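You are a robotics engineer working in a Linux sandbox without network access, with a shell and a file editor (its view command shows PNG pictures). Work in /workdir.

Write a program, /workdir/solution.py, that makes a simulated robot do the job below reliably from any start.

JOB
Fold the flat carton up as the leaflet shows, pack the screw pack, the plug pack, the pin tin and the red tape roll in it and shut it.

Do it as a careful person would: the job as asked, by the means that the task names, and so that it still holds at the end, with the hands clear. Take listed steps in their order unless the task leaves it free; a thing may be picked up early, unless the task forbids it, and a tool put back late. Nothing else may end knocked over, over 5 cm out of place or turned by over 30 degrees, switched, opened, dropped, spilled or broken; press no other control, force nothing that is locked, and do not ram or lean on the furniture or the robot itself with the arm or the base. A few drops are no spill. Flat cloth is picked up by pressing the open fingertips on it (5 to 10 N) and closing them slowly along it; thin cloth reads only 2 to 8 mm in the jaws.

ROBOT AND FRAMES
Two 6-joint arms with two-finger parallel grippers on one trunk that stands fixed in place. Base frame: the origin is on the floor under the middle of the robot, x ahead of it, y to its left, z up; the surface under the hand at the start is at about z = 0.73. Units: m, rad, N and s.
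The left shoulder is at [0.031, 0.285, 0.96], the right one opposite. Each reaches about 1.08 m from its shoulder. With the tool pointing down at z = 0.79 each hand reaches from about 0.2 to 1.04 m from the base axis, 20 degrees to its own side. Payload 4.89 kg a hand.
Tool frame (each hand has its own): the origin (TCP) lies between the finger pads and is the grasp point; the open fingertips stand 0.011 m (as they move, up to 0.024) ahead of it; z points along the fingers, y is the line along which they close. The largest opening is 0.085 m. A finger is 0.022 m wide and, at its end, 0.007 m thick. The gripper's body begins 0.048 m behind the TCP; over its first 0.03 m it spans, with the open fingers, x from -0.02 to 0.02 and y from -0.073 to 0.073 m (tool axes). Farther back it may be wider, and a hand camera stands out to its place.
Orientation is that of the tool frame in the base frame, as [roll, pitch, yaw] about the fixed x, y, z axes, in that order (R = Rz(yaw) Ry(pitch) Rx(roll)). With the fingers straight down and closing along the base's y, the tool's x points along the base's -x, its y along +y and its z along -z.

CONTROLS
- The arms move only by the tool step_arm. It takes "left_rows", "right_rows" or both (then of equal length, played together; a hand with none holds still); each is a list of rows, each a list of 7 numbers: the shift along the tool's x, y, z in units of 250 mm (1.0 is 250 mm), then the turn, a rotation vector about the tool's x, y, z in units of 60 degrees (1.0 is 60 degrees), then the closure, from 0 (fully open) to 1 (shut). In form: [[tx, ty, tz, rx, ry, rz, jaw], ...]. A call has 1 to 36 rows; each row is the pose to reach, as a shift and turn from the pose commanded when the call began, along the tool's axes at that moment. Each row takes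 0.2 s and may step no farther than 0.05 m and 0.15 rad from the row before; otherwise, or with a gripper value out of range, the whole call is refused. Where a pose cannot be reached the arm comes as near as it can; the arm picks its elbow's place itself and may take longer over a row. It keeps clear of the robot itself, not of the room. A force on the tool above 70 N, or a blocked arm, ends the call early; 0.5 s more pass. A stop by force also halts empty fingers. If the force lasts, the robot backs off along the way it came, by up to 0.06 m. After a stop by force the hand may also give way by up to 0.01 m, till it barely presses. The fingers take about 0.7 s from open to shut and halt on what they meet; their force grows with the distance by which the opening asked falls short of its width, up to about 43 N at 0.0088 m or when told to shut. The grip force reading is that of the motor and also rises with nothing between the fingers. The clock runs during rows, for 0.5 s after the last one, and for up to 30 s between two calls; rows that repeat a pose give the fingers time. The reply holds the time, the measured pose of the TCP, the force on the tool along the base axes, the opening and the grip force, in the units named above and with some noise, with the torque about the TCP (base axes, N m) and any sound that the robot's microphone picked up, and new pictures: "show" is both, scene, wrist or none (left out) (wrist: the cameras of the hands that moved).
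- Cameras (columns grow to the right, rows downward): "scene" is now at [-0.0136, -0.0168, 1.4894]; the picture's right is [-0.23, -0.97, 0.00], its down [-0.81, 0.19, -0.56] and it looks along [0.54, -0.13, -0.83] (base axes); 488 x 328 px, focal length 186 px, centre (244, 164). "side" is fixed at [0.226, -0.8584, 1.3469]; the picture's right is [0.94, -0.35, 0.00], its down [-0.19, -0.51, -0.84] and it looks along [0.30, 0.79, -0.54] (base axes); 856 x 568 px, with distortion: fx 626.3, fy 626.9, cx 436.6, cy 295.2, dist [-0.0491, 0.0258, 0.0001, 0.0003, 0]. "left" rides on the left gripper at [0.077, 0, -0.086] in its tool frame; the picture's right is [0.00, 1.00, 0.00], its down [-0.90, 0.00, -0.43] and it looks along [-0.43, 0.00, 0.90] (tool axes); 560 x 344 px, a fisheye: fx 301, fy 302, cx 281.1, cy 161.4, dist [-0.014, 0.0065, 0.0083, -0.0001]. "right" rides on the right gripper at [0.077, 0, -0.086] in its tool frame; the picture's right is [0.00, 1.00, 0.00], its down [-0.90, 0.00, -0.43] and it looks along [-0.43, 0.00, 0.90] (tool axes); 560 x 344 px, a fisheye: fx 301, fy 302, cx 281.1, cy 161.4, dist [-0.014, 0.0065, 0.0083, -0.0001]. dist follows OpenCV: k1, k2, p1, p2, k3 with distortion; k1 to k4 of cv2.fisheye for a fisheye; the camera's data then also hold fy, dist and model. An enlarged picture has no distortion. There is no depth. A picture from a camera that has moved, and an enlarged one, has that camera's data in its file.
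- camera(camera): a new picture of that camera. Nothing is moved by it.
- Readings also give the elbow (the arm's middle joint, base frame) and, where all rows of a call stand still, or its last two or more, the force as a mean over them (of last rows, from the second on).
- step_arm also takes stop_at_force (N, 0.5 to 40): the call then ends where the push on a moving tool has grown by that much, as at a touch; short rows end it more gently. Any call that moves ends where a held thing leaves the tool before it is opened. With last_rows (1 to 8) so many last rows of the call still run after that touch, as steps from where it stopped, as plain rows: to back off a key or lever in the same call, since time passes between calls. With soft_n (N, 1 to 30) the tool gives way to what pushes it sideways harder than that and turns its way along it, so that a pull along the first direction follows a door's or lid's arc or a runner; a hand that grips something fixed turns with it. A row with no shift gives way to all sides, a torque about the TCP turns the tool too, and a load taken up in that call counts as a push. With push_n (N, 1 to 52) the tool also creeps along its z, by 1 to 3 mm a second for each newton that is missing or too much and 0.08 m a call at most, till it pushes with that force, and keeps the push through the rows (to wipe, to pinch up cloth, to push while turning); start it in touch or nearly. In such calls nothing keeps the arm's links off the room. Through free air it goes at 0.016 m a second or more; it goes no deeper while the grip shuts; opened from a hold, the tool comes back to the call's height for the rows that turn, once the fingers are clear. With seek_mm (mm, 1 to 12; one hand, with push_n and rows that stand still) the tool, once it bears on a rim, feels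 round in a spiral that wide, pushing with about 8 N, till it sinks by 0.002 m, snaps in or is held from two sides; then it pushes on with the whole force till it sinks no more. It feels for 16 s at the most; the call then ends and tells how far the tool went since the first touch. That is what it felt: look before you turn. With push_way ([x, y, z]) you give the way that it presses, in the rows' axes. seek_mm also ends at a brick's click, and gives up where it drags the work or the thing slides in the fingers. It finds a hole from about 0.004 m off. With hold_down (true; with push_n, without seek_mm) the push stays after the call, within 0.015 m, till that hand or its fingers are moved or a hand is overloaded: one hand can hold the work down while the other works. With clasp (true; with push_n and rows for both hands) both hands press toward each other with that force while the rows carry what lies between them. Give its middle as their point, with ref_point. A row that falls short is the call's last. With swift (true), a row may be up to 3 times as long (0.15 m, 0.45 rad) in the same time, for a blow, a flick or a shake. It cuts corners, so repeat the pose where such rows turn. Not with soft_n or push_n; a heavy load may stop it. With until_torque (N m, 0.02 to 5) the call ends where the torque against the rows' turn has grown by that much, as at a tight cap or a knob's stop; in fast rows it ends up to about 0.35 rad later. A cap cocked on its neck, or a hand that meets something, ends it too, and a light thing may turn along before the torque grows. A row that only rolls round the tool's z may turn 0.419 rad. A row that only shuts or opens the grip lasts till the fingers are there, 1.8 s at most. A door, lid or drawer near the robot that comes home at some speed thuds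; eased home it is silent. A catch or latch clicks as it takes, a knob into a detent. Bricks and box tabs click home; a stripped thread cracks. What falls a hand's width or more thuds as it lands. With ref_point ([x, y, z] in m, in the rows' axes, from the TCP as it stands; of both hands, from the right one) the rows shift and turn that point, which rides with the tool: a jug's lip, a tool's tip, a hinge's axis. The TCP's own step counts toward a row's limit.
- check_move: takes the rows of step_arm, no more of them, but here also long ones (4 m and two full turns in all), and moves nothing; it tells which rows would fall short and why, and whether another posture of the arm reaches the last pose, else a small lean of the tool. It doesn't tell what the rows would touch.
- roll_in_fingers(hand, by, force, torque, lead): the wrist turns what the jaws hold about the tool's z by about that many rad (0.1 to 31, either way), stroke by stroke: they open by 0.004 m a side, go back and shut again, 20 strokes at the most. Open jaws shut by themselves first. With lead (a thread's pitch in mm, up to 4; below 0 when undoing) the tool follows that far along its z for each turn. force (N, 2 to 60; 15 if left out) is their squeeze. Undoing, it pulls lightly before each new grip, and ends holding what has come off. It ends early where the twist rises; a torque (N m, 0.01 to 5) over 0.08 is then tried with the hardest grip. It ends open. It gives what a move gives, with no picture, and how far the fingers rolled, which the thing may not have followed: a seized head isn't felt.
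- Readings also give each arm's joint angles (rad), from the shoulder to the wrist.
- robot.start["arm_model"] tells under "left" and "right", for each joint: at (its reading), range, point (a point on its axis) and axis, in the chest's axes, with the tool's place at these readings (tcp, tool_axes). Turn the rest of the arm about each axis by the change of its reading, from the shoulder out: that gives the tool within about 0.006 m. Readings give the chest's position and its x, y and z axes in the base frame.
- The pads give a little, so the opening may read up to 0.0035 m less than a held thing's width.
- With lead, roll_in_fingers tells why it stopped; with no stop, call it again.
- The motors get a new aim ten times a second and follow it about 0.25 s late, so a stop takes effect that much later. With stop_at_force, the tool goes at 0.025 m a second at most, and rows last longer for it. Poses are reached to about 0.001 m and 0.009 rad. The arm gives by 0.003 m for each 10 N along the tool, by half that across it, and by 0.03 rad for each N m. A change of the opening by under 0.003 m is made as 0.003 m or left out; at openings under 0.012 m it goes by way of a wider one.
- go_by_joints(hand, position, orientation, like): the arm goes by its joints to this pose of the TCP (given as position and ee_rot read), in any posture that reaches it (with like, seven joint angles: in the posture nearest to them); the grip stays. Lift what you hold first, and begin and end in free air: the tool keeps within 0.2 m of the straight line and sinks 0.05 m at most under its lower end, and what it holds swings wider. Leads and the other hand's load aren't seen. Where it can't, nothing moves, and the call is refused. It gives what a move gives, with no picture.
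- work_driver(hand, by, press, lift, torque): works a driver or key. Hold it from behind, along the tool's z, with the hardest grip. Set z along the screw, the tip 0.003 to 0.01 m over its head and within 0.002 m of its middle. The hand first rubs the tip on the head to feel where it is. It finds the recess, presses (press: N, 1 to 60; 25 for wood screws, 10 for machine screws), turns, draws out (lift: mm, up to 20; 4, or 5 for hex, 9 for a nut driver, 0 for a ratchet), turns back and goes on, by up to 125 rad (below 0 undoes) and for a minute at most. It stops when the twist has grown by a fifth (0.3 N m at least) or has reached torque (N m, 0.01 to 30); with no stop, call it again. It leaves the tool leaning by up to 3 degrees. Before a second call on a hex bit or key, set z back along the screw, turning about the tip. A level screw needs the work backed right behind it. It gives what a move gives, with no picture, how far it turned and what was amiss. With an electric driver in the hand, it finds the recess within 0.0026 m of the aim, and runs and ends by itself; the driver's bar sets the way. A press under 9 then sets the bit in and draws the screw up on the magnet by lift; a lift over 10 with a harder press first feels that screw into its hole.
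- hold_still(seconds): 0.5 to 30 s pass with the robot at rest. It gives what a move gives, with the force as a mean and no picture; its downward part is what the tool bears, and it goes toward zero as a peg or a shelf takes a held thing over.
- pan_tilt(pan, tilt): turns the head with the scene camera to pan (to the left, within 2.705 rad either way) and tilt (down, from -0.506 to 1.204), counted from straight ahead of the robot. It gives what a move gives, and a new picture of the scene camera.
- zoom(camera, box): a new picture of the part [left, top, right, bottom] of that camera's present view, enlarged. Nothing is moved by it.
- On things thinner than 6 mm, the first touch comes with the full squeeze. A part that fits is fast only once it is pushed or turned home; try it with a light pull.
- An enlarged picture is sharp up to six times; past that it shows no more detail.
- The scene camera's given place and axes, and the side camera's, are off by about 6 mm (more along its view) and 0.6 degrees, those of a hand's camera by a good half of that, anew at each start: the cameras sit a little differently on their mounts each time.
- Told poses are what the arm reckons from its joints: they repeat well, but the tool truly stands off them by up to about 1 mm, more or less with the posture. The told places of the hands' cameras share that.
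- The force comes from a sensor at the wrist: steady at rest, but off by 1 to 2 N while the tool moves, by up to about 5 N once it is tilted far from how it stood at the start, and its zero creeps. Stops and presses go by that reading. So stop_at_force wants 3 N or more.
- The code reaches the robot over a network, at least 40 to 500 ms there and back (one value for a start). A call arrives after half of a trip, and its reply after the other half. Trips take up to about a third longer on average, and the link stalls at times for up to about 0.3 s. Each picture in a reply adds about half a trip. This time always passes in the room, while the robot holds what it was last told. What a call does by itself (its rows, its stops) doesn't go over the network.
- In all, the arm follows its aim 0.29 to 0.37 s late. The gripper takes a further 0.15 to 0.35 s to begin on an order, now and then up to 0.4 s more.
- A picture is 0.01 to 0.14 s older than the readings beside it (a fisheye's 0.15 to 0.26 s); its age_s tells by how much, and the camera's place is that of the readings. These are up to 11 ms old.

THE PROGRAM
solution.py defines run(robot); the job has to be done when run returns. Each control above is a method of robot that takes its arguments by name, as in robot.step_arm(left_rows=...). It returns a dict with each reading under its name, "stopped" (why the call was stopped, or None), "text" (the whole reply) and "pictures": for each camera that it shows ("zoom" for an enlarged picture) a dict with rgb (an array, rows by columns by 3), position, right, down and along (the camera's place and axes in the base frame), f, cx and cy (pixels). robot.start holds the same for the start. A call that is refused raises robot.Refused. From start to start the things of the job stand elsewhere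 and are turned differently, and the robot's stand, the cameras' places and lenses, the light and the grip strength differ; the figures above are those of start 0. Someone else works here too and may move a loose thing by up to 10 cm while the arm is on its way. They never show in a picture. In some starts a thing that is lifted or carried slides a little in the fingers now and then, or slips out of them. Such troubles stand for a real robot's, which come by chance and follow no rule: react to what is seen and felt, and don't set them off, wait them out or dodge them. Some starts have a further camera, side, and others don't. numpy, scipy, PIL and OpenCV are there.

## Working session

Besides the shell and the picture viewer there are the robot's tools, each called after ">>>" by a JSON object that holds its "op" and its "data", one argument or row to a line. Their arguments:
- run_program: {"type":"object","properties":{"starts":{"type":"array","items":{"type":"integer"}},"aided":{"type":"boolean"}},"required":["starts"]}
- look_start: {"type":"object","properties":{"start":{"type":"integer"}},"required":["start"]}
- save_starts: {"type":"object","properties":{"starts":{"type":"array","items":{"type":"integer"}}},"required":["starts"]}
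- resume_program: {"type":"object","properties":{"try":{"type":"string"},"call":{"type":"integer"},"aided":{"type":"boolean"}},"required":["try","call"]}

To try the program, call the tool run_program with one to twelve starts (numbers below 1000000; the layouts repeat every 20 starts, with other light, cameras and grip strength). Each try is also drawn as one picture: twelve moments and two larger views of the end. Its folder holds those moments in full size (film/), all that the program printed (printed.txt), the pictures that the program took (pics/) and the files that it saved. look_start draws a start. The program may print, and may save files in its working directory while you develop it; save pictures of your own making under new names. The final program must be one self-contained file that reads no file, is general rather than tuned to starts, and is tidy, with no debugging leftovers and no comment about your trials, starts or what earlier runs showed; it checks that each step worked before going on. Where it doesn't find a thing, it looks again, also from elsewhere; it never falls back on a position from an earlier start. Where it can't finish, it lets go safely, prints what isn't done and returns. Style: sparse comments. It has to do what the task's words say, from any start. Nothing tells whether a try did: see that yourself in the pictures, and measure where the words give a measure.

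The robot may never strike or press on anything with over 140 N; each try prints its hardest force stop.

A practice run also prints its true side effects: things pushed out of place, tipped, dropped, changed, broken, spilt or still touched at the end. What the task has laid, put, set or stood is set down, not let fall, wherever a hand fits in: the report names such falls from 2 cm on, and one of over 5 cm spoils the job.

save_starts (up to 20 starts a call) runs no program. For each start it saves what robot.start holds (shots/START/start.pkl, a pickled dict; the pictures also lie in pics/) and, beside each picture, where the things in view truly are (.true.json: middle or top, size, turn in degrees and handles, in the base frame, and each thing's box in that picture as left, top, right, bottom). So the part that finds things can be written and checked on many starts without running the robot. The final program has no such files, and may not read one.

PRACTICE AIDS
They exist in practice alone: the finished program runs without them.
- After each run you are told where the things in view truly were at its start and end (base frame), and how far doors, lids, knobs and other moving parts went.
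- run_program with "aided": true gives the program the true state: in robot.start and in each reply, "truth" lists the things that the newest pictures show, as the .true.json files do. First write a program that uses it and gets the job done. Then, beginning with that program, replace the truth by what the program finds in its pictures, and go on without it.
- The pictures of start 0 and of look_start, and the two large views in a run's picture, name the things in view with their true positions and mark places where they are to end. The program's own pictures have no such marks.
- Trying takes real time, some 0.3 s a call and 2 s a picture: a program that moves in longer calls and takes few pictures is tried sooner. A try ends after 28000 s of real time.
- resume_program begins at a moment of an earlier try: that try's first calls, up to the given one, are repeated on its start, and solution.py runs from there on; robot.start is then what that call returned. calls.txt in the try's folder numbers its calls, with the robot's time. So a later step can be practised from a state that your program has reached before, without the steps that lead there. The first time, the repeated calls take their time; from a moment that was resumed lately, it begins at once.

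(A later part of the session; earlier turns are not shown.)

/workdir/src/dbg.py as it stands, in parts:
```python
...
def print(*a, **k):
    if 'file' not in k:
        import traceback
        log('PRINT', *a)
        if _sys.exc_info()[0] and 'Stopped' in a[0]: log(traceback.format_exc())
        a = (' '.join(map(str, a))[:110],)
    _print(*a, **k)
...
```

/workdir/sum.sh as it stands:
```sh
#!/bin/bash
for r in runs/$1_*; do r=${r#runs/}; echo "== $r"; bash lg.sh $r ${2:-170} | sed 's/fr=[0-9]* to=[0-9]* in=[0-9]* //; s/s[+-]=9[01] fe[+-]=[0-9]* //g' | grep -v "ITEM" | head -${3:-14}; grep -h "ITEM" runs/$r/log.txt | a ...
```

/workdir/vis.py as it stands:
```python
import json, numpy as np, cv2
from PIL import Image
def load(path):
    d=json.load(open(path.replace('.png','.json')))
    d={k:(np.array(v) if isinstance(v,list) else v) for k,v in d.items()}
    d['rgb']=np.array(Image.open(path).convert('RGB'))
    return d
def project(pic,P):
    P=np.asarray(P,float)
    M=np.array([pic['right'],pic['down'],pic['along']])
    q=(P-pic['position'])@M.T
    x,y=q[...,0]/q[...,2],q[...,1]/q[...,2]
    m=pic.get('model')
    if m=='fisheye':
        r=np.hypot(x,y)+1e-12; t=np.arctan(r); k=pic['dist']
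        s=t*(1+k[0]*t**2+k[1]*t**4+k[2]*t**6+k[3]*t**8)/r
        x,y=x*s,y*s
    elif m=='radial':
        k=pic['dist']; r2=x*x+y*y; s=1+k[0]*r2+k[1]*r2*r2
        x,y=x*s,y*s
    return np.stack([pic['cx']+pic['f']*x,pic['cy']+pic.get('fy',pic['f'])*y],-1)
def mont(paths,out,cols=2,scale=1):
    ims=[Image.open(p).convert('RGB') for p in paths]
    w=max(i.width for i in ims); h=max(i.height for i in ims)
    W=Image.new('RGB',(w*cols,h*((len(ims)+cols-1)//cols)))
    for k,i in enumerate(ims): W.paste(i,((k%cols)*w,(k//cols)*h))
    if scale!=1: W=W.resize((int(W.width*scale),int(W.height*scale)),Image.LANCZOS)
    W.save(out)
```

```bash
cd /workdir && cut -c1-200 runs/050_start19/log.txt | sed 's/fr=[0-9]* to=[0-9]* in=[0-9]* //; s/s[+-]=9[01] fe[+-]=[0-9]* be[+-]=[0-9]*//g' ; python3 -c "
from vis import *; import glob
f=sorted(glob.glob('runs/050_start19/pics/*zoom.png')); print(len(f)); mont(f[2:8],'pics/m.png',3,0.6)"
```

```text
#127 t=354 take_lid:860<raise_back:873 | B tip=[0.3, 333.3, 215.9] F=[1, 1, -1] gap=72.0
      snap #128 true-est=(0.1,0.5,0.2)  
#129 t=357 take_lid:861<raise_back:873 | F tip=[-0.0, -86.0, 19.4] F=[0, 0, -1] gap=9.5
      snap #130 true-est=(-0.4,-8.6,0.2) tilt25  
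#131 t=360 take_lid:862<raise_back:873 | B tip=[0.1, 265.9, 143.6] F=[1, 0, -2] gap=72.0
      snap #132 true-est=(-0.4,-8.6,0.2) tilt25  
#133 t=363 take_lid:864<raise_back:873 | F tip=[-0.3, -76.3, 20.2] F=[0, 0, 0] gap=9.5 | B tip=[0.5, 231.0, 152.0] F=[2, 0, 0] gap=30.5
      snap #134 true-est=(0.1,0.5,-0.8) tilt1 li=13 fl=2  
#135 t=366 take_lid:866<raise_back:873 | B tip=[0.1, 206.5, 127.6] F=[1, -1, -1] gap=24.1
      snap #136 true-est=(0.1,0.5,-0.8) tilt1 li=11  
#137 t=368 take_lid:867<raise_back:873 | B tip=[-0.1, 207.0, 127.0] F=[1, -2, -1] gap=3.1
      snap #138 true-est=(0.2,-0.5,-0.8) tilt1 li=8  
#139 t=372 raise_back:874<attempt:1152 | B tip=[-0.9, 79.8, 180.1] F=[0, -2, 0] gap=2.8
      snap #140 true-est=(0.2,-0.5,-0.8) li=5  
#142 t=379 raise_back:876<attempt:1152 | B tip=[0.1, 208.3, 124.5] F=[1, 1, -1] gap=2.8
      snap #143 true-est=(0.1,0.5,-0.8) li=4  
#144 t=382 grip:538<let_go_front:832 | F tip=[-0.2, -76.1, 21.0] F=[0, -1, 0] gap=30.5
#145 t=384 let_go_front:833<raise_back:878 | F tip=[0.2, -76.1, 100.6] F=[0, -1, 1] gap=30.5
#146 t=387 look:569<look_over:586 | F tip=[-30.5, 30.2, 158.7] F=[0, -1, -1] gap=84.8
   SURVEY moved=(1.1,0.2,-0.3) share=0.97 be-=85 be+=86 ba=40 li=7 || true-est=(-0.9,0.3,-0.5) ba=41 li=4  
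#147 t=391 fold_wing:896 | F tip=[127.0, 214.7, 85.7] F=[0, 0, -1] gap=0.0
      snap #148 true-est=(-1.0,1.3,-0.5) ba=41 li=4  
#149 t=400 fold_wing:897 | F tip=[56.7, 185.2, 113.4] F=[-3, 3, -2] gap=0.0
      snap #150 true-est=(-3.9,0.1,-0.5) ba=40 li=5  w+=166 
#152 t=411 fold_wing:899 | F tip=[68.0, 121.5, 174.9] F=[0, 0, -1] gap=0.0
      snap #153 true-est=(-1.9,0.2,-0.5) ba=41 li=4  w+=99 
#154 t=415 look:569<look_over:586 | F tip=[-30.4, 89.8, 158.7] F=[0, 0, 0] gap=85.0
   SURVEY moved=(-0.6,-0.0,-0.0) share=0.93 w+=101 be-=85 be+=86 ba=40 li=5 || true-est=(-1.3,0.2,-0.5) ba=41 li=4  w+=99 
#155 t=420 fold_wing:896 | F tip=[-126.6, 214.4, 85.7] F=[-1, 0, -1] gap=0.0
      snap #156 true-est=(-1.4,1.2,-0.5) ba=41 li=4  w+=99 
#157 t=428 fold_wing:897 | F tip=[-56.0, 185.9, 113.3] F=[2, 2, -3] gap=0.0
      snap #158 true-est=(2.6,1.5,0.5) ba=41 li=4  w+=99  w-=166
#160 t=440 fold_wing:899 | F tip=[-67.5, 122.3, 175.3] F=[0, 0, -1] gap=0.0
      snap #161 true-est=(0.6,1.3,0.5) ba=41 li=4  w+=99  w-=100
#162 t=444 look:569<look_over:586 | F tip=[-30.1, 89.9, 158.7] F=[0, -1, 0] gap=85.0
   SURVEY moved=(1.4,0.0,0.3) share=0.99 w-=93 w+=100 be-=85 be+=86 ba=41 li=4 || true-est=(-1.8,1.3,-0.8) ba=41 li=4  w+=99  w-=100
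END true-est=(-1.8,1.3,-0.8) ba=41 li=4  w+=99  w-=100 scre=[-10, 384, 9],0 plug=[76, 489, 9],0 pin =[149, -201, 8],0 red =[14, -180, 8],0
14
```

View /workdir/pics/m.png

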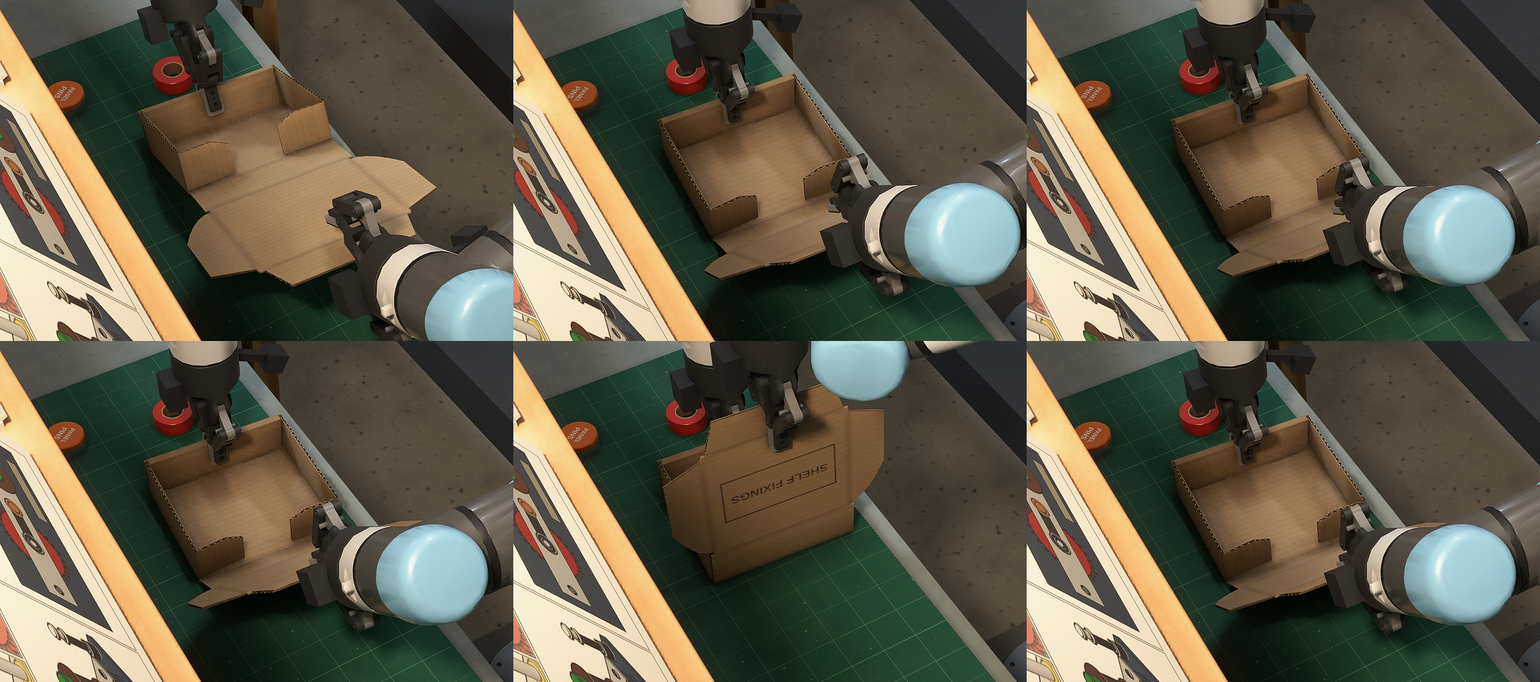

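```bash
cd /workdir; ls; wc -l src/*.py; cat b.sh
```

```text
__pycache__
b.sh
cstat.py
dry.py
ed.py
exp.py
exp_side1.py
lay.py
lg.sh
lib.py
log.txt
pics
res.py
runs
shots
show_starts.py
solution.py
src
start0
sum.sh
t1.py
t10.py
t11.py
t2.py
t3.py
t4.py
t5.py
t6.py
t7.py
t8.py
t9.py
vis.py
    10 src/aid.py
   163 src/base.py
   102 src/carton.py
   127 src/dbg.py
    34 src/exp_042.py
   329 src/fold.py
   329 src/fold_v1_works.py
    60 src/items.py
   497 src/job.py
   384 src/job_042.py
   109 src/main.py
   182 src/pack.py
   116 src/pack_042.py
   135 src/pack_044.py
   140 src/see.py
  1079 src/sol_042.py
  3796 total
#!/bin/bash
cd /workdir
if [ "$1" = final ]; then cat src/base.py src/see.py src/carton.py src/items.py src/job.py src/pack.py src/main.py > solution.py
else cat src/base.py src/see.py src/carton.py src/items.py src/job.py src/pack.py src/main.py src/dbg.py exp.py > solution.py; fi
python3 -m py_compile solution.py && python3 -m pyflakes solution.py 2>/dev/null | head
```

```bash
cd /workdir; cat src/base.py src/see.py
```

```text
"""Folds a flat mailer carton, packs four things in it and shuts it."""
import itertools
import re

import cv2
import numpy as np
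from scipy.spatial.transform import Rotation as Rot

HANDS = ('left', 'right')
X, Y, Z = np.eye(3)
MM = 0.001
TABLE = 0.73
OPEN = 0.085
FINGER_W, FINGER_T = 11 * MM, 6.5 * MM  # half width, thickness
HALF = 1.5 * MM  # half the card's thickness
rad = np.radians


class Trouble(Exception):
    pass


def vec(*a):
    return np.array(a, float)


def unit(v):
    return v / np.linalg.norm(v)


def turn(axis, angle):
    return Rot.from_rotvec(unit(axis) * angle).as_matrix()


def rotvec(R):
    return Rot.from_matrix(R).as_rotvec()


def swing(d, n, deg):
    """The direction d, turned towards n."""
    return d * np.cos(rad(deg)) + n * np.sin(rad(deg))


def frame(z, x):
    """Tool axes with the fingers along z and the camera towards x."""
    z = unit(z)
    x = unit(x - (x @ z) * z)
    return np.column_stack([x, np.cross(z, x), z])


def downward(deg):
    """Tool axes with the fingers down and the camera turned from the robot's side towards its left."""
    return frame(-Z, swing(-X, Y, deg))


def blend(a, b, n):
    return [np.add(a, k * np.subtract(b, a)) for k in np.arange(1, n + 1) / n]


def tip_reach(gap):
    """How far the fingertips stand ahead of the TCP at this opening."""
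    s = (gap / 2 - 0.005) / 0.057
    return 0.0105 + 0.057 * (np.sqrt(1 - s * s) - 0.753)


def hand_boxes(gap):
    """The hand as boxes in the tool's frame, each a middle and half its size: fingers, links, body, camera."""
    w, boxes = gap / 2 / MM, []
    for s in (1, -1):
        boxes += [((0, s * (w + 4.5), (tip_reach(gap) / MM - 27) / 2), (11, 4.5, (tip_reach(gap) / MM + 27) / 2)),
                  ((0, s * (w + 7), -37), (13, 14, 11))]
    boxes += [((0, 0, -63), (20, 45 + 0.66 * w, 15)), ((0, 0, -170), (42, 42, 92)), ((55, 0, -95), (45, 25, 25))]
    return np.array(boxes) * MM


class Pose:
    def __init__(self, p, R, gap):
        self.p, self.R, self.gap = np.array(p, float), np.array(R, float), float(gap)

    def moved(self, d=(0, 0, 0), gap=None):
        return Pose(self.p + d, self.R, self.gap if gap is None else gap)

    def turned(self, point, Q):
        return Pose(point + Q @ (self.p - point), Q @ self.R, self.gap)

    def towards(self, o, t):
        R = self.R @ Rot.from_rotvec(t * rotvec(self.R.T @ o.R)).as_matrix()
        return Pose(self.p + t * (o.p - self.p), R, self.gap + t * (o.gap - self.gap))

    def tip(self):
        return self.p + self.R[:, 2] * tip_reach(self.gap)


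class Arms:
    """Moves the hands through poses given in the base frame."""

    def __init__(self, robot):
        self.robot, self.last, self.heard = robot, robot.start, ''
        self.aim = {h: self.pose(h) for h in HANDS}
        self.camera = {}
        for h, q in self.aim.items():
            pic = robot.start['pictures'][h]
            axes = np.column_stack([pic['right'], pic['down'], pic['along']])
            self.camera[h] = q.R.T @ (pic['position'] - q.p), q.R.T @ axes

    def pose(self, h):
        R = Rot.from_euler('xyz', self.last[h + '_ee_rot']).as_matrix()
        return Pose(self.last[h + '_position'], R, self.gap(h))

    def gap(self, h):
        return min(self.last[h + '_finger_gap'], OPEN)

    def sync(self, h):
        self.aim[h] = self.pose(h).moved(gap=self.aim[h].gap)

    def rows(self, h, poses):
        a = self.aim[h]
        return [[*map(float, a.R.T @ (q.p - a.p) / 0.25), *map(float, rotvec(a.R.T @ q.R) / rad(60)),
                 float(np.clip(1 - q.gap / OPEN, 0, 1))] for q in poses]

    def path(self, h, goals, step=0.03, angle=0.13):
        out, a = [], self.aim[h]
        for b in goals if isinstance(goals, list) else [goals]:
            n = max(np.linalg.norm(b.p - a.p) / step, np.linalg.norm(rotvec(a.R.T @ b.R)) / angle, 1)
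            n = int(np.ceil(n - 1e-6))
            out += [a.towards(b, (i + 1) / n) for i in range(n)]
            a = b
        return out

    def play(self, paths, carrying=False, show='none', tries=10, **options):
        """Returns why the move was stopped, or None.

        It goes on after a row that falls short, and after card that slides off the fingers."""
        n = max(len(p) for p in paths.values())
        paths = {h: p + [p[-1]] * (n - len(p)) for h, p in paths.items()}
        for i in range(0, n, 36):
            rows = {h + '_rows': self.rows(h, p[i:i + 36]) for h, p in paths.items()}
            self.last = self.robot.step_arm(**rows, show=show if i + 36 >= n else 'none', **options)
            self.heard += self.last['text']
            stop, short = self.last['stopped'], re.search(r'out of reach.*', self.last['text'])
            why = stop or (short and short.group())
            for h, p in paths.items():
                self.aim[h] = p[i:i + 36][-1]
                if why:
                    self.sync(h)
            if why:
                row = re.search(r'row (\d+)', why)
                if not row or not tries or (stop and (carrying or 'left the tool' not in stop)):
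                    return why
                i = min(i + int(row.group(1)) - 1 + (0 if stop else 2), n - 1)
                rest = {h: self.path(h, p[i:]) for h, p in paths.items()}
                return self.play(rest, carrying, show, tries - 1 if i < n - 1 else 0, **options)
        return None

    def wait(self, seconds):
        self.last = self.robot.hold_still(seconds=seconds)

    def looking(self, h, eye, along, top):
        """The pose that puts the hand's camera at eye, looking along, with the picture's top towards top."""
        offset, axes = self.camera[h]
        down = -unit(top - (top @ along) * along)
        R = np.column_stack([np.cross(down, along), down, along]) @ axes.T
        return Pose(eye - R @ offset, R, OPEN)


# Ranges of hue and saturation. A second range is the colour as it looks in a glare.
COLOURS = {'card': [(24, 46, 0.30, 0.64), (22, 37, 0.6, 0.78)], 'mat': [(110, 185, 0.25, 1)],
           'screw pack': [(200, 245, 0.28, 1)], 'plug pack': [(37, 62, 0.60, 1), (47, 75, 0.30, 1)],
           'pin tin': [(13, 30, 0.62, 1), (12, 21, 0.33, 1)], 'red tape roll': [(-14, 12, 0.42, 1)],
           'bare metal': [(0, 360, -1, 0.24)]}
DARKEST = {'mat': 0.06, 'pin tin': 0.19, 'bare metal': 0.25}


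class View:
    """A hand camera's picture without its distortion. Nearer to the robot than brink, it may show the floor."""
    SIZE, FOCAL, CENTRE = (800, 520), 300.0, vec(400, 250)

    def __init__(self, pic, hand, poses, brink):
        self.hand, self.p = hand, np.array(pic['position'], float)
        self.R = np.column_stack([pic['right'], pic['down'], pic['along']])
        lens = np.array([[pic['f'], 0, pic['cx']], [0, pic['fy'], pic['cy']], [0, 0, 1]], float)
        plain = np.array([[self.FOCAL, 0, self.CENTRE[0]], [0, self.FOCAL, self.CENTRE[1]], [0, 0, 1]])
        maps = cv2.fisheye.initUndistortRectifyMap(lens, np.array(pic['dist'], float), np.eye(3), plain,
                                                   self.SIZE, cv2.CV_32FC1)
        rgb = cv2.remap(np.asarray(pic['rgb'], np.float32) / 255, *maps, cv2.INTER_LINEAR)
        signs = np.array(list(itertools.product((-1, 1), repeat=3)))
        hands = [(middle + signs * half) @ q.R.T + q.p for h, q in poses.items()
                 for middle, half in hand_boxes(q.gap)[:5 if h == hand else 7]]
        hands = [box for box in hands if ((box - self.p) @ self.R[:, 2]).max() > 0.02]
        hidden = cv2.dilate(np.uint8(self.draw(hands, np.zeros(6))), np.ones((21, 21), np.uint8))
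        self.seen = (cv2.erode(np.uint8(rgb.max(2) > 0), np.ones((5, 5), np.uint8)) > 0) & (hidden == 0)
        self.rgb = cv2.GaussianBlur(rgb, (0, 0), 0.7)
        self.hsv = cv2.cvtColor(self.rgb, cv2.COLOR_RGB2HSV)
        card, value = self.mask('card'), self.hsv[..., 2]
        ground = self.on_plane(np.indices(self.SIZE).T, TABLE, np.zeros(6))
        floor = (ground[..., 0] < brink) & (value < 0.4 * np.percentile(np.append(value[card], 0), 85))
        self.card = card & ~floor

    def mask(self, name):
        h, s, v = cv2.split(self.hsv)
        fits = [((h - h0) % 360 < h1 - h0) & (s > s0) & (s <= s1) for h0, h1, s0, s1 in COLOURS[name]]
        return np.any(fits, 0) & (v > DARKEST.get(name, 0.13))

    def votes(self, expected):
        """How much each pixel speaks for card. Patches away from the expected one don't count."""
        labels = cv2.connectedComponents(opened(self.card))[1]
        stray = (np.bincount(labels[expected], minlength=labels.max() + 1) < 100)[labels] & (labels > 0)
        cases = [self.card & ~stray, self.mask('card'), self.mask('mat'), self.hsv[..., 2] > 0.25]
        return np.float32(np.select(cases, [1, 0, -0.6, -0.4]) * self.seen)

    def project(self, points, mount):
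        """mount: how the camera truly sits off its told place, as a shift and a turn."""
        q = ((points - self.p) @ self.R - mount[:3]) @ Rot.from_rotvec(mount[3:]).as_matrix()
        return self.CENTRE + self.FOCAL * q[..., :2] / np.maximum(q[..., 2:], 0.01)

    def on_plane(self, pixel, z, mount):
        ray = np.insert((pixel - self.CENTRE) / self.FOCAL, 2, 1, -1) @ (self.R @ Rot.from_rotvec(mount[3:]).as_matrix()).T
        eye = self.p + self.R @ mount[:3]
        return eye + ray * (z - eye[2]) / np.minimum(ray[..., 2:], -1e-3)

    def draw(self, solids, mount):
        image = np.zeros(self.SIZE[::-1], np.uint8)
        for s in solids:
            hull = cv2.convexHull(np.int32(16 * self.project(s, mount).clip(-2000, 2000)))
            cv2.fillConvexPoly(image, hull, 1, shift=4)
        return image > 0

    def outline(self, solids, mount):
        """Points of the silhouette of convex solids, each as two corners and a share, with their normals."""
        ends, shares, first = [], [], 0
        corners = self.project(np.vstack(solids), mount)
        for s in solids:
            hull = first + cv2.convexHull(np.float32(corners[first:first + len(s)]), returnPoints=False).ravel()
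            for i, j in zip(hull, np.roll(hull, -1)):
                n = int(min(np.linalg.norm(corners[j] - corners[i]), 600) / 5 + 0.7)
                ends += [(i, j)] * n
                shares += list((np.arange(n) + 0.5) / max(n, 1))
            first += len(s)
        ends, shares = np.array(ends, int).reshape(-1, 2), np.array(shares)[:, None]
        along = corners[ends[:, 1]] - corners[ends[:, 0]]
        normals = along[:, ::-1] * (1, -1) / np.linalg.norm(along, axis=1, keepdims=True)
        at = self.project(between(np.vstack(solids), ends, shares), mount)
        free = ~sample(self.draw(solids, mount), at, normals, np.arange(2, 8.0)).any(1)
        free &= sample(self.seen, at, normals, np.arange(-4, 5.0, 4)).all(1)
        return ends[free], shares[free], at[free], normals[free]

    def edges(self, name, at, normals, reach):
        """How far along each normal the colour ends; nan where it doesn't."""
        steps = np.arange(-reach - 3, reach + 3.1, 0.5)
        mask = self.mask(name)
        sure, shade = (self.card, self.rgb @ np.float32([1, -0.5, -0.5])) if name == 'card' else (mask, mask)
        inside, beyond, level = (sample(a, at, normals, steps) for a in (mask, sure, shade))
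        fall = (level[:, :-2] - level[:, 2:]).clip(0)
        blur = cv2.GaussianBlur(fall, (9, 1), 1.5)[:, 5:-5] * (inside[:, :-12] > 0.7) * (beyond[:, 12:] < 0.3)
        near = np.abs(steps[1:-1] - steps[6:-6][blur.argmax(1), None]) <= 2
        weight = near * fall ** 2 + 1e-12
        return np.where(blur.max(1) > 0.012, weight @ steps[1:-1] / weight.sum(1), np.nan)


def opened(mask):
    return cv2.morphologyEx(np.uint8(mask), cv2.MORPH_OPEN, np.ones((3, 3), np.uint8))


def between(corners, ends, shares):
    return corners[ends[:, 0]] * (1 - shares) + corners[ends[:, 1]] * shares


def sample(image, at, normals, steps):
    if not len(at):
        return np.zeros((0, len(steps)), np.float32)
    grid = np.float32(at[:, None] + normals[:, None] * steps[:, None])
    return cv2.remap(np.float32(image), grid, None, cv2.INTER_LINEAR)


def fit(views, name, model, guess, spread, reaches=(12, 6, 3, 3)):
    """Fits a model's silhouette to pictures. model(x) gives convex solids and the cameras' mounts.

    Returns x, its uncertainty, and the share of the outline that was found in its place."""
    step, guess, spread = np.zeros(len(guess)), np.array(guess, float), np.array(spread, float)
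    for reach in reaches:
        solids, mounts = model(guess + spread * step)
        found, total = [], 0
        for view in views:
            ends, shares, at, normals = view.outline(solids, mounts[view.hand])
            if len(at):
                off = view.edges(name, at, normals, reach)
                ok = np.isfinite(off)
                found.append((view, ends[ok], shares[ok], (at + off[:, None] * normals)[ok], normals[ok]))
                total += len(at)

        def misses(step):
            solids, mounts = model(guess + spread * step)
            corners = np.vstack(solids)
            return np.concatenate([[]] + [((v.project(between(corners, e, s), mounts[v.hand]) - at) * n).sum(1)
                                          for v, e, s, at, n in found])
        for _ in range(5):
            miss = misses(step)
            slope = np.column_stack([(misses(step + 1e-3 * e) - miss) / 1e-3 for e in np.eye(len(step))])
            weight = 0.25 / (1 + (miss / (0.3 * reach)) ** 2)
            stiff = (slope.T * weight) @ slope + np.eye(len(step))
            step = step - np.linalg.solve(stiff, slope.T @ (weight * miss) + step)
    share = (np.abs(misses(step)) < 1.5).sum() / max(total, 1)
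    return guess + spread * step, spread * np.sqrt(np.diag(np.linalg.inv(stiff))), share
```

```bash
cd /workdir; cat src/carton.py src/items.py
```

```text
def blank():
    """The carton's panels: parent, a point of the crease, the way out from it, and the outline, in mm.

    x runs along the front wall and y towards the lid, from the middle of the bottom."""
    def across(*half):
        return list(half) + [(-x, y) for x, y in half]
    panels = {
        'bottom': (None, 0, Y, across((86.5, -79), (86.5, 79))),
        'front': ('bottom', -79 * Y, -Y, across((87.8, -79), (87.8, -129))),
        'top': ('front', -129 * Y, -Y, across((84, -129), (84, -136))),
        'inner': ('top', -136 * Y, -Y, across((84, -136), (81.2, -184.5))),
        'back': ('bottom', 79 * Y, Y, across((86.5, 79), (86.5, 129.2))),
        'lid': ('back', 129.2 * Y, Y, across((83, 129.2), (83, 277.5))),
        'flap': ('lid', 277.1 * Y, Y, across((77.5, 277.1), (66, 319.1)))}
    for s in (1, -1):
        def mirrored(*points):
            return [(s * x, y) for x, y in points]
        side = 'side', s
        panels['tab', s] = 'inner', 0, -Y, mirrored((31, -184), (64, -184), (63, -187.5), (32, -187.5))
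        panels[side] = 'bottom', 86.5 * s * X, s * X, mirrored((86.5, -77), (136.7, -77), (136.7, 77), (86.5, 77))
        panels['front ear', s] = side, -75.6 * Y, -Y, mirrored((90, -76), (134.8, -76), (134.8, -116), (124.4, -136), (90, -136))
        panels['back ear', s] = side, 75.6 * Y, Y, mirrored((90, 76), (134.7, 76), (134.7, 113), (124.4, 133.2), (90, 133.2))
        panels['wing', s] = 'lid', 82 * s * X, s * X, mirrored((82, 135), (99, 143), (113.5, 160), (124.2, 182),
                                                               (124.2, 255), (82, 270))
    return panels


PANELS = blank()


def folded(centre, yaw, angles):
    """The panels as solids in the base frame, for creases bent by these angles in degrees."""
    placed, solids = {None: (turn(Z, yaw), centre)}, []
    for name, (parent, crease, out, outline) in PANELS.items():
        R, p = placed[parent]
        if angles.get(name):
            Q = turn(np.cross(out, Z), rad(angles[name]))
            R, p = R @ Q, p + R @ (crease - Q @ crease) * MM
        placed[name] = R, p
        solids.append(np.array([(x, y, z) for x, y in outline for z in (-1.5, 1.5)]) * MM @ R.T + p)
    return solids


def find_flat(views, mounts, z):
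    """The place and turn at which the flat carton best matches these pictures, and the mat's middle in x."""
    cell = 0.004
    grid = np.stack(np.meshgrid(np.arange(-0.1, 1.2, cell), np.arange(-0.8, 0.8, cell), [z], indexing='ij'), -1)[:, :, 0]

    def from_above(images):
        return sum(cv2.remap(np.float32(image), np.float32(view.project(grid, mounts[view.hand])), None, cv2.INTER_LINEAR)
                   for view, image in zip(views, images))
    card = from_above(view.votes(view.seen) for view in views)
    mat = cv2.erode(from_above(view.mask('mat') & view.seen for view in views), np.ones((3, 3), np.uint8))
    best = (-np.inf, None, None)
    for yaw in rad(np.arange(0, 360, 2.0)):
        shape = np.zeros((181, 181), np.uint8)
        for s in folded(np.zeros(3), yaw, {}):
            cv2.fillConvexPoly(shape, cv2.convexHull(np.int32(16 * (90 + s[:, 1::-1] / cell))), 1, shift=4)
        shape = 2 * np.float32(shape) - cv2.dilate(shape, np.ones((9, 9), np.uint8))
        _, score, _, (j, i) = cv2.minMaxLoc(cv2.matchTemplate(card, shape, cv2.TM_CCORR))
        if score > best[0]:
            best = score, grid[i + 90, j + 90], yaw
    return *best[1:], np.percentile(np.append(grid[mat > 0.9, 0], 0.4), 4) + 0.147


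def track(views, mounts, centre, yaw, angles, firm, creases):
    """Fits a partly folded carton, starting from what is expected.

    The firm creases keep their angles; those in creases may stand at any."""
    angles = dict.fromkeys(creases, 0) | angles
    votes = [view.votes(view.draw(folded(centre, yaw, angles), mounts[view.hand])) for view in views]
    names = [name for name in angles if name not in firm]
    x, axes = vec(*centre[:2], yaw, *(angles[name] for name in names)), np.eye(3 + len(names))

    def model(x):
        return folded(vec(x[0], x[1], centre[2]), x[2], angles | dict(zip(names, x[3:]))), mounts

    def cover(x):
        solids = model(x)[0]
        return sum(vote[view.draw(solids, mounts[view.hand])].sum() for view, vote in zip(views, votes))

    def scan(x):
        for name in creases:
            axis = axes[3 + names.index(name)]
            tries = np.arange(-60 if 'ear' in name[0] else 0, 131, 3)
            x = x - x * axis + axis * max(tries, key=lambda a: cover(x - x * axis + a * axis) - 3 * abs(a - angles[name]))
        return x

    def slide(x):
        best = cover(x)
        for step in (0.04, 0.02, 0.008, 0.004):
            moves = [step * vec(*k) * (1, 1, 4) @ axes[:3] for k in itertools.product((-1, 0, 1), repeat=3)]
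            while max(scores := [cover(x + m) for m in moves]) > best:
                best, x = max(scores), x + moves[np.argmax(scores)]
        return x
    stayed = scan(x)
    fits = [fit(views, 'card', model, guess, [0.01, 0.01, 0.05] + [4] * len(names), (8, 5, 3, 2))
            for guess in (stayed, slide(scan(slide(stayed))))]
    x, _, share = max(fits, key=lambda f: f[2])
    return vec(x[0], x[1], centre[2]), x[2], angles | dict(zip(names, x[3:])), share


# Length, width and height; a round thing has no length.
ITEMS = {'screw pack': (0.056, 0.040, 0.020), 'plug pack': (0.058, 0.042, 0.020),
         'pin tin': (None, 0.048, 0.019), 'red tape roll': (None, 0.050, 0.019)}
UNDERSIDES = {'pin tin': 'bare metal'}


def item_shape(name):
    """The corners of the part of a thing that has its colour."""
    length, width, height = ITEMS[name]
    if length:
        ring = np.array([(x, y) for x in (-length, length) for y in (-width, width)]) / 2
    else:
        ring = width / 2 * np.array([(np.cos(a), np.sin(a)) for a in rad(np.arange(0, 360, 15))])
    return np.array([(x, y, z) for x, y in ring for z in (height / 2, 0.003 if name == 'pin tin' else -height / 2)])


def spots(view, name, colour, mount, z):
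    """Roughly where a picture may show a thing: each place with how likely it looks."""
    mask = cv2.morphologyEx(opened(view.mask(colour)), cv2.MORPH_CLOSE, np.ones((5, 5), np.uint8))
    for blob in cv2.findContours(mask, cv2.RETR_LIST, cv2.CHAIN_APPROX_SIMPLE)[0]:
        middle, size, _ = cv2.minAreaRect(blob)
        p = view.on_plane(vec(*middle), z, mount)
        if min(size) > 6 and abs(p[1]) < 0.8 and cv2.contourArea(blob, True) < 0:
            whole = view.draw([item_shape(name) + p], mount)
            share = cv2.contourArea(cv2.convexHull(blob)) / (whole.sum() + 1)
            if 0.3 < share < 1.7 and max(size) < 2.2 * np.sqrt(whole.sum()):
                yield (view.hsv[..., 2] * mask)[whole].mean() / max(share, 1) ** 2, p


def item_pose(views, name, colour, mounts, near):
    """The middle and the axes of a thing that lies near this place, and how well its outline fits."""
    shape, best = item_shape(name), (None, None, -1)

    def axes(x):
        return Rot.from_rotvec([x[3], x[4], 0]).as_matrix() @ turn(Z, x[5])

    def model(x):
        return [shape @ axes(x).T + x[:3]], mounts
    for yaw in rad([0, 45, 90, 135] if ITEMS[name][0] else [0]):
        for tilt in rad([(0, 0), (18, 0), (-18, 0), (0, 18), (0, -18)]):
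            x, _, share = fit(views, colour, model, [*near, *tilt, yaw], [0.02, 0.02, 0.006, 0.4, 0.4, 0.8], (14, 8, 4, 2))
            if share > best[2]:
                best = x[:3], axes(x), share
    return best


def clearance(pose, points):
    """How far the hand stays from these points."""
    boxes = hand_boxes(pose.gap)
    beyond = np.abs(((points - pose.p) @ pose.R)[:, None] - boxes[:, 0]) - boxes[:, 1]
    return (np.linalg.norm(beyond.clip(0), axis=2) + beyond.max(2).clip(None, 0)).min()


def filled(solids):
    """Points all over convex solids."""
    shares = np.linspace(0, 1, 25)[:, None, None, None]
    points = np.vstack([(shares * s[:, None] + (1 - shares) * s).reshape(-1, 3) for s in solids])
    return points[np.unique(points // 0.005, axis=0, return_index=True)[1]]
```

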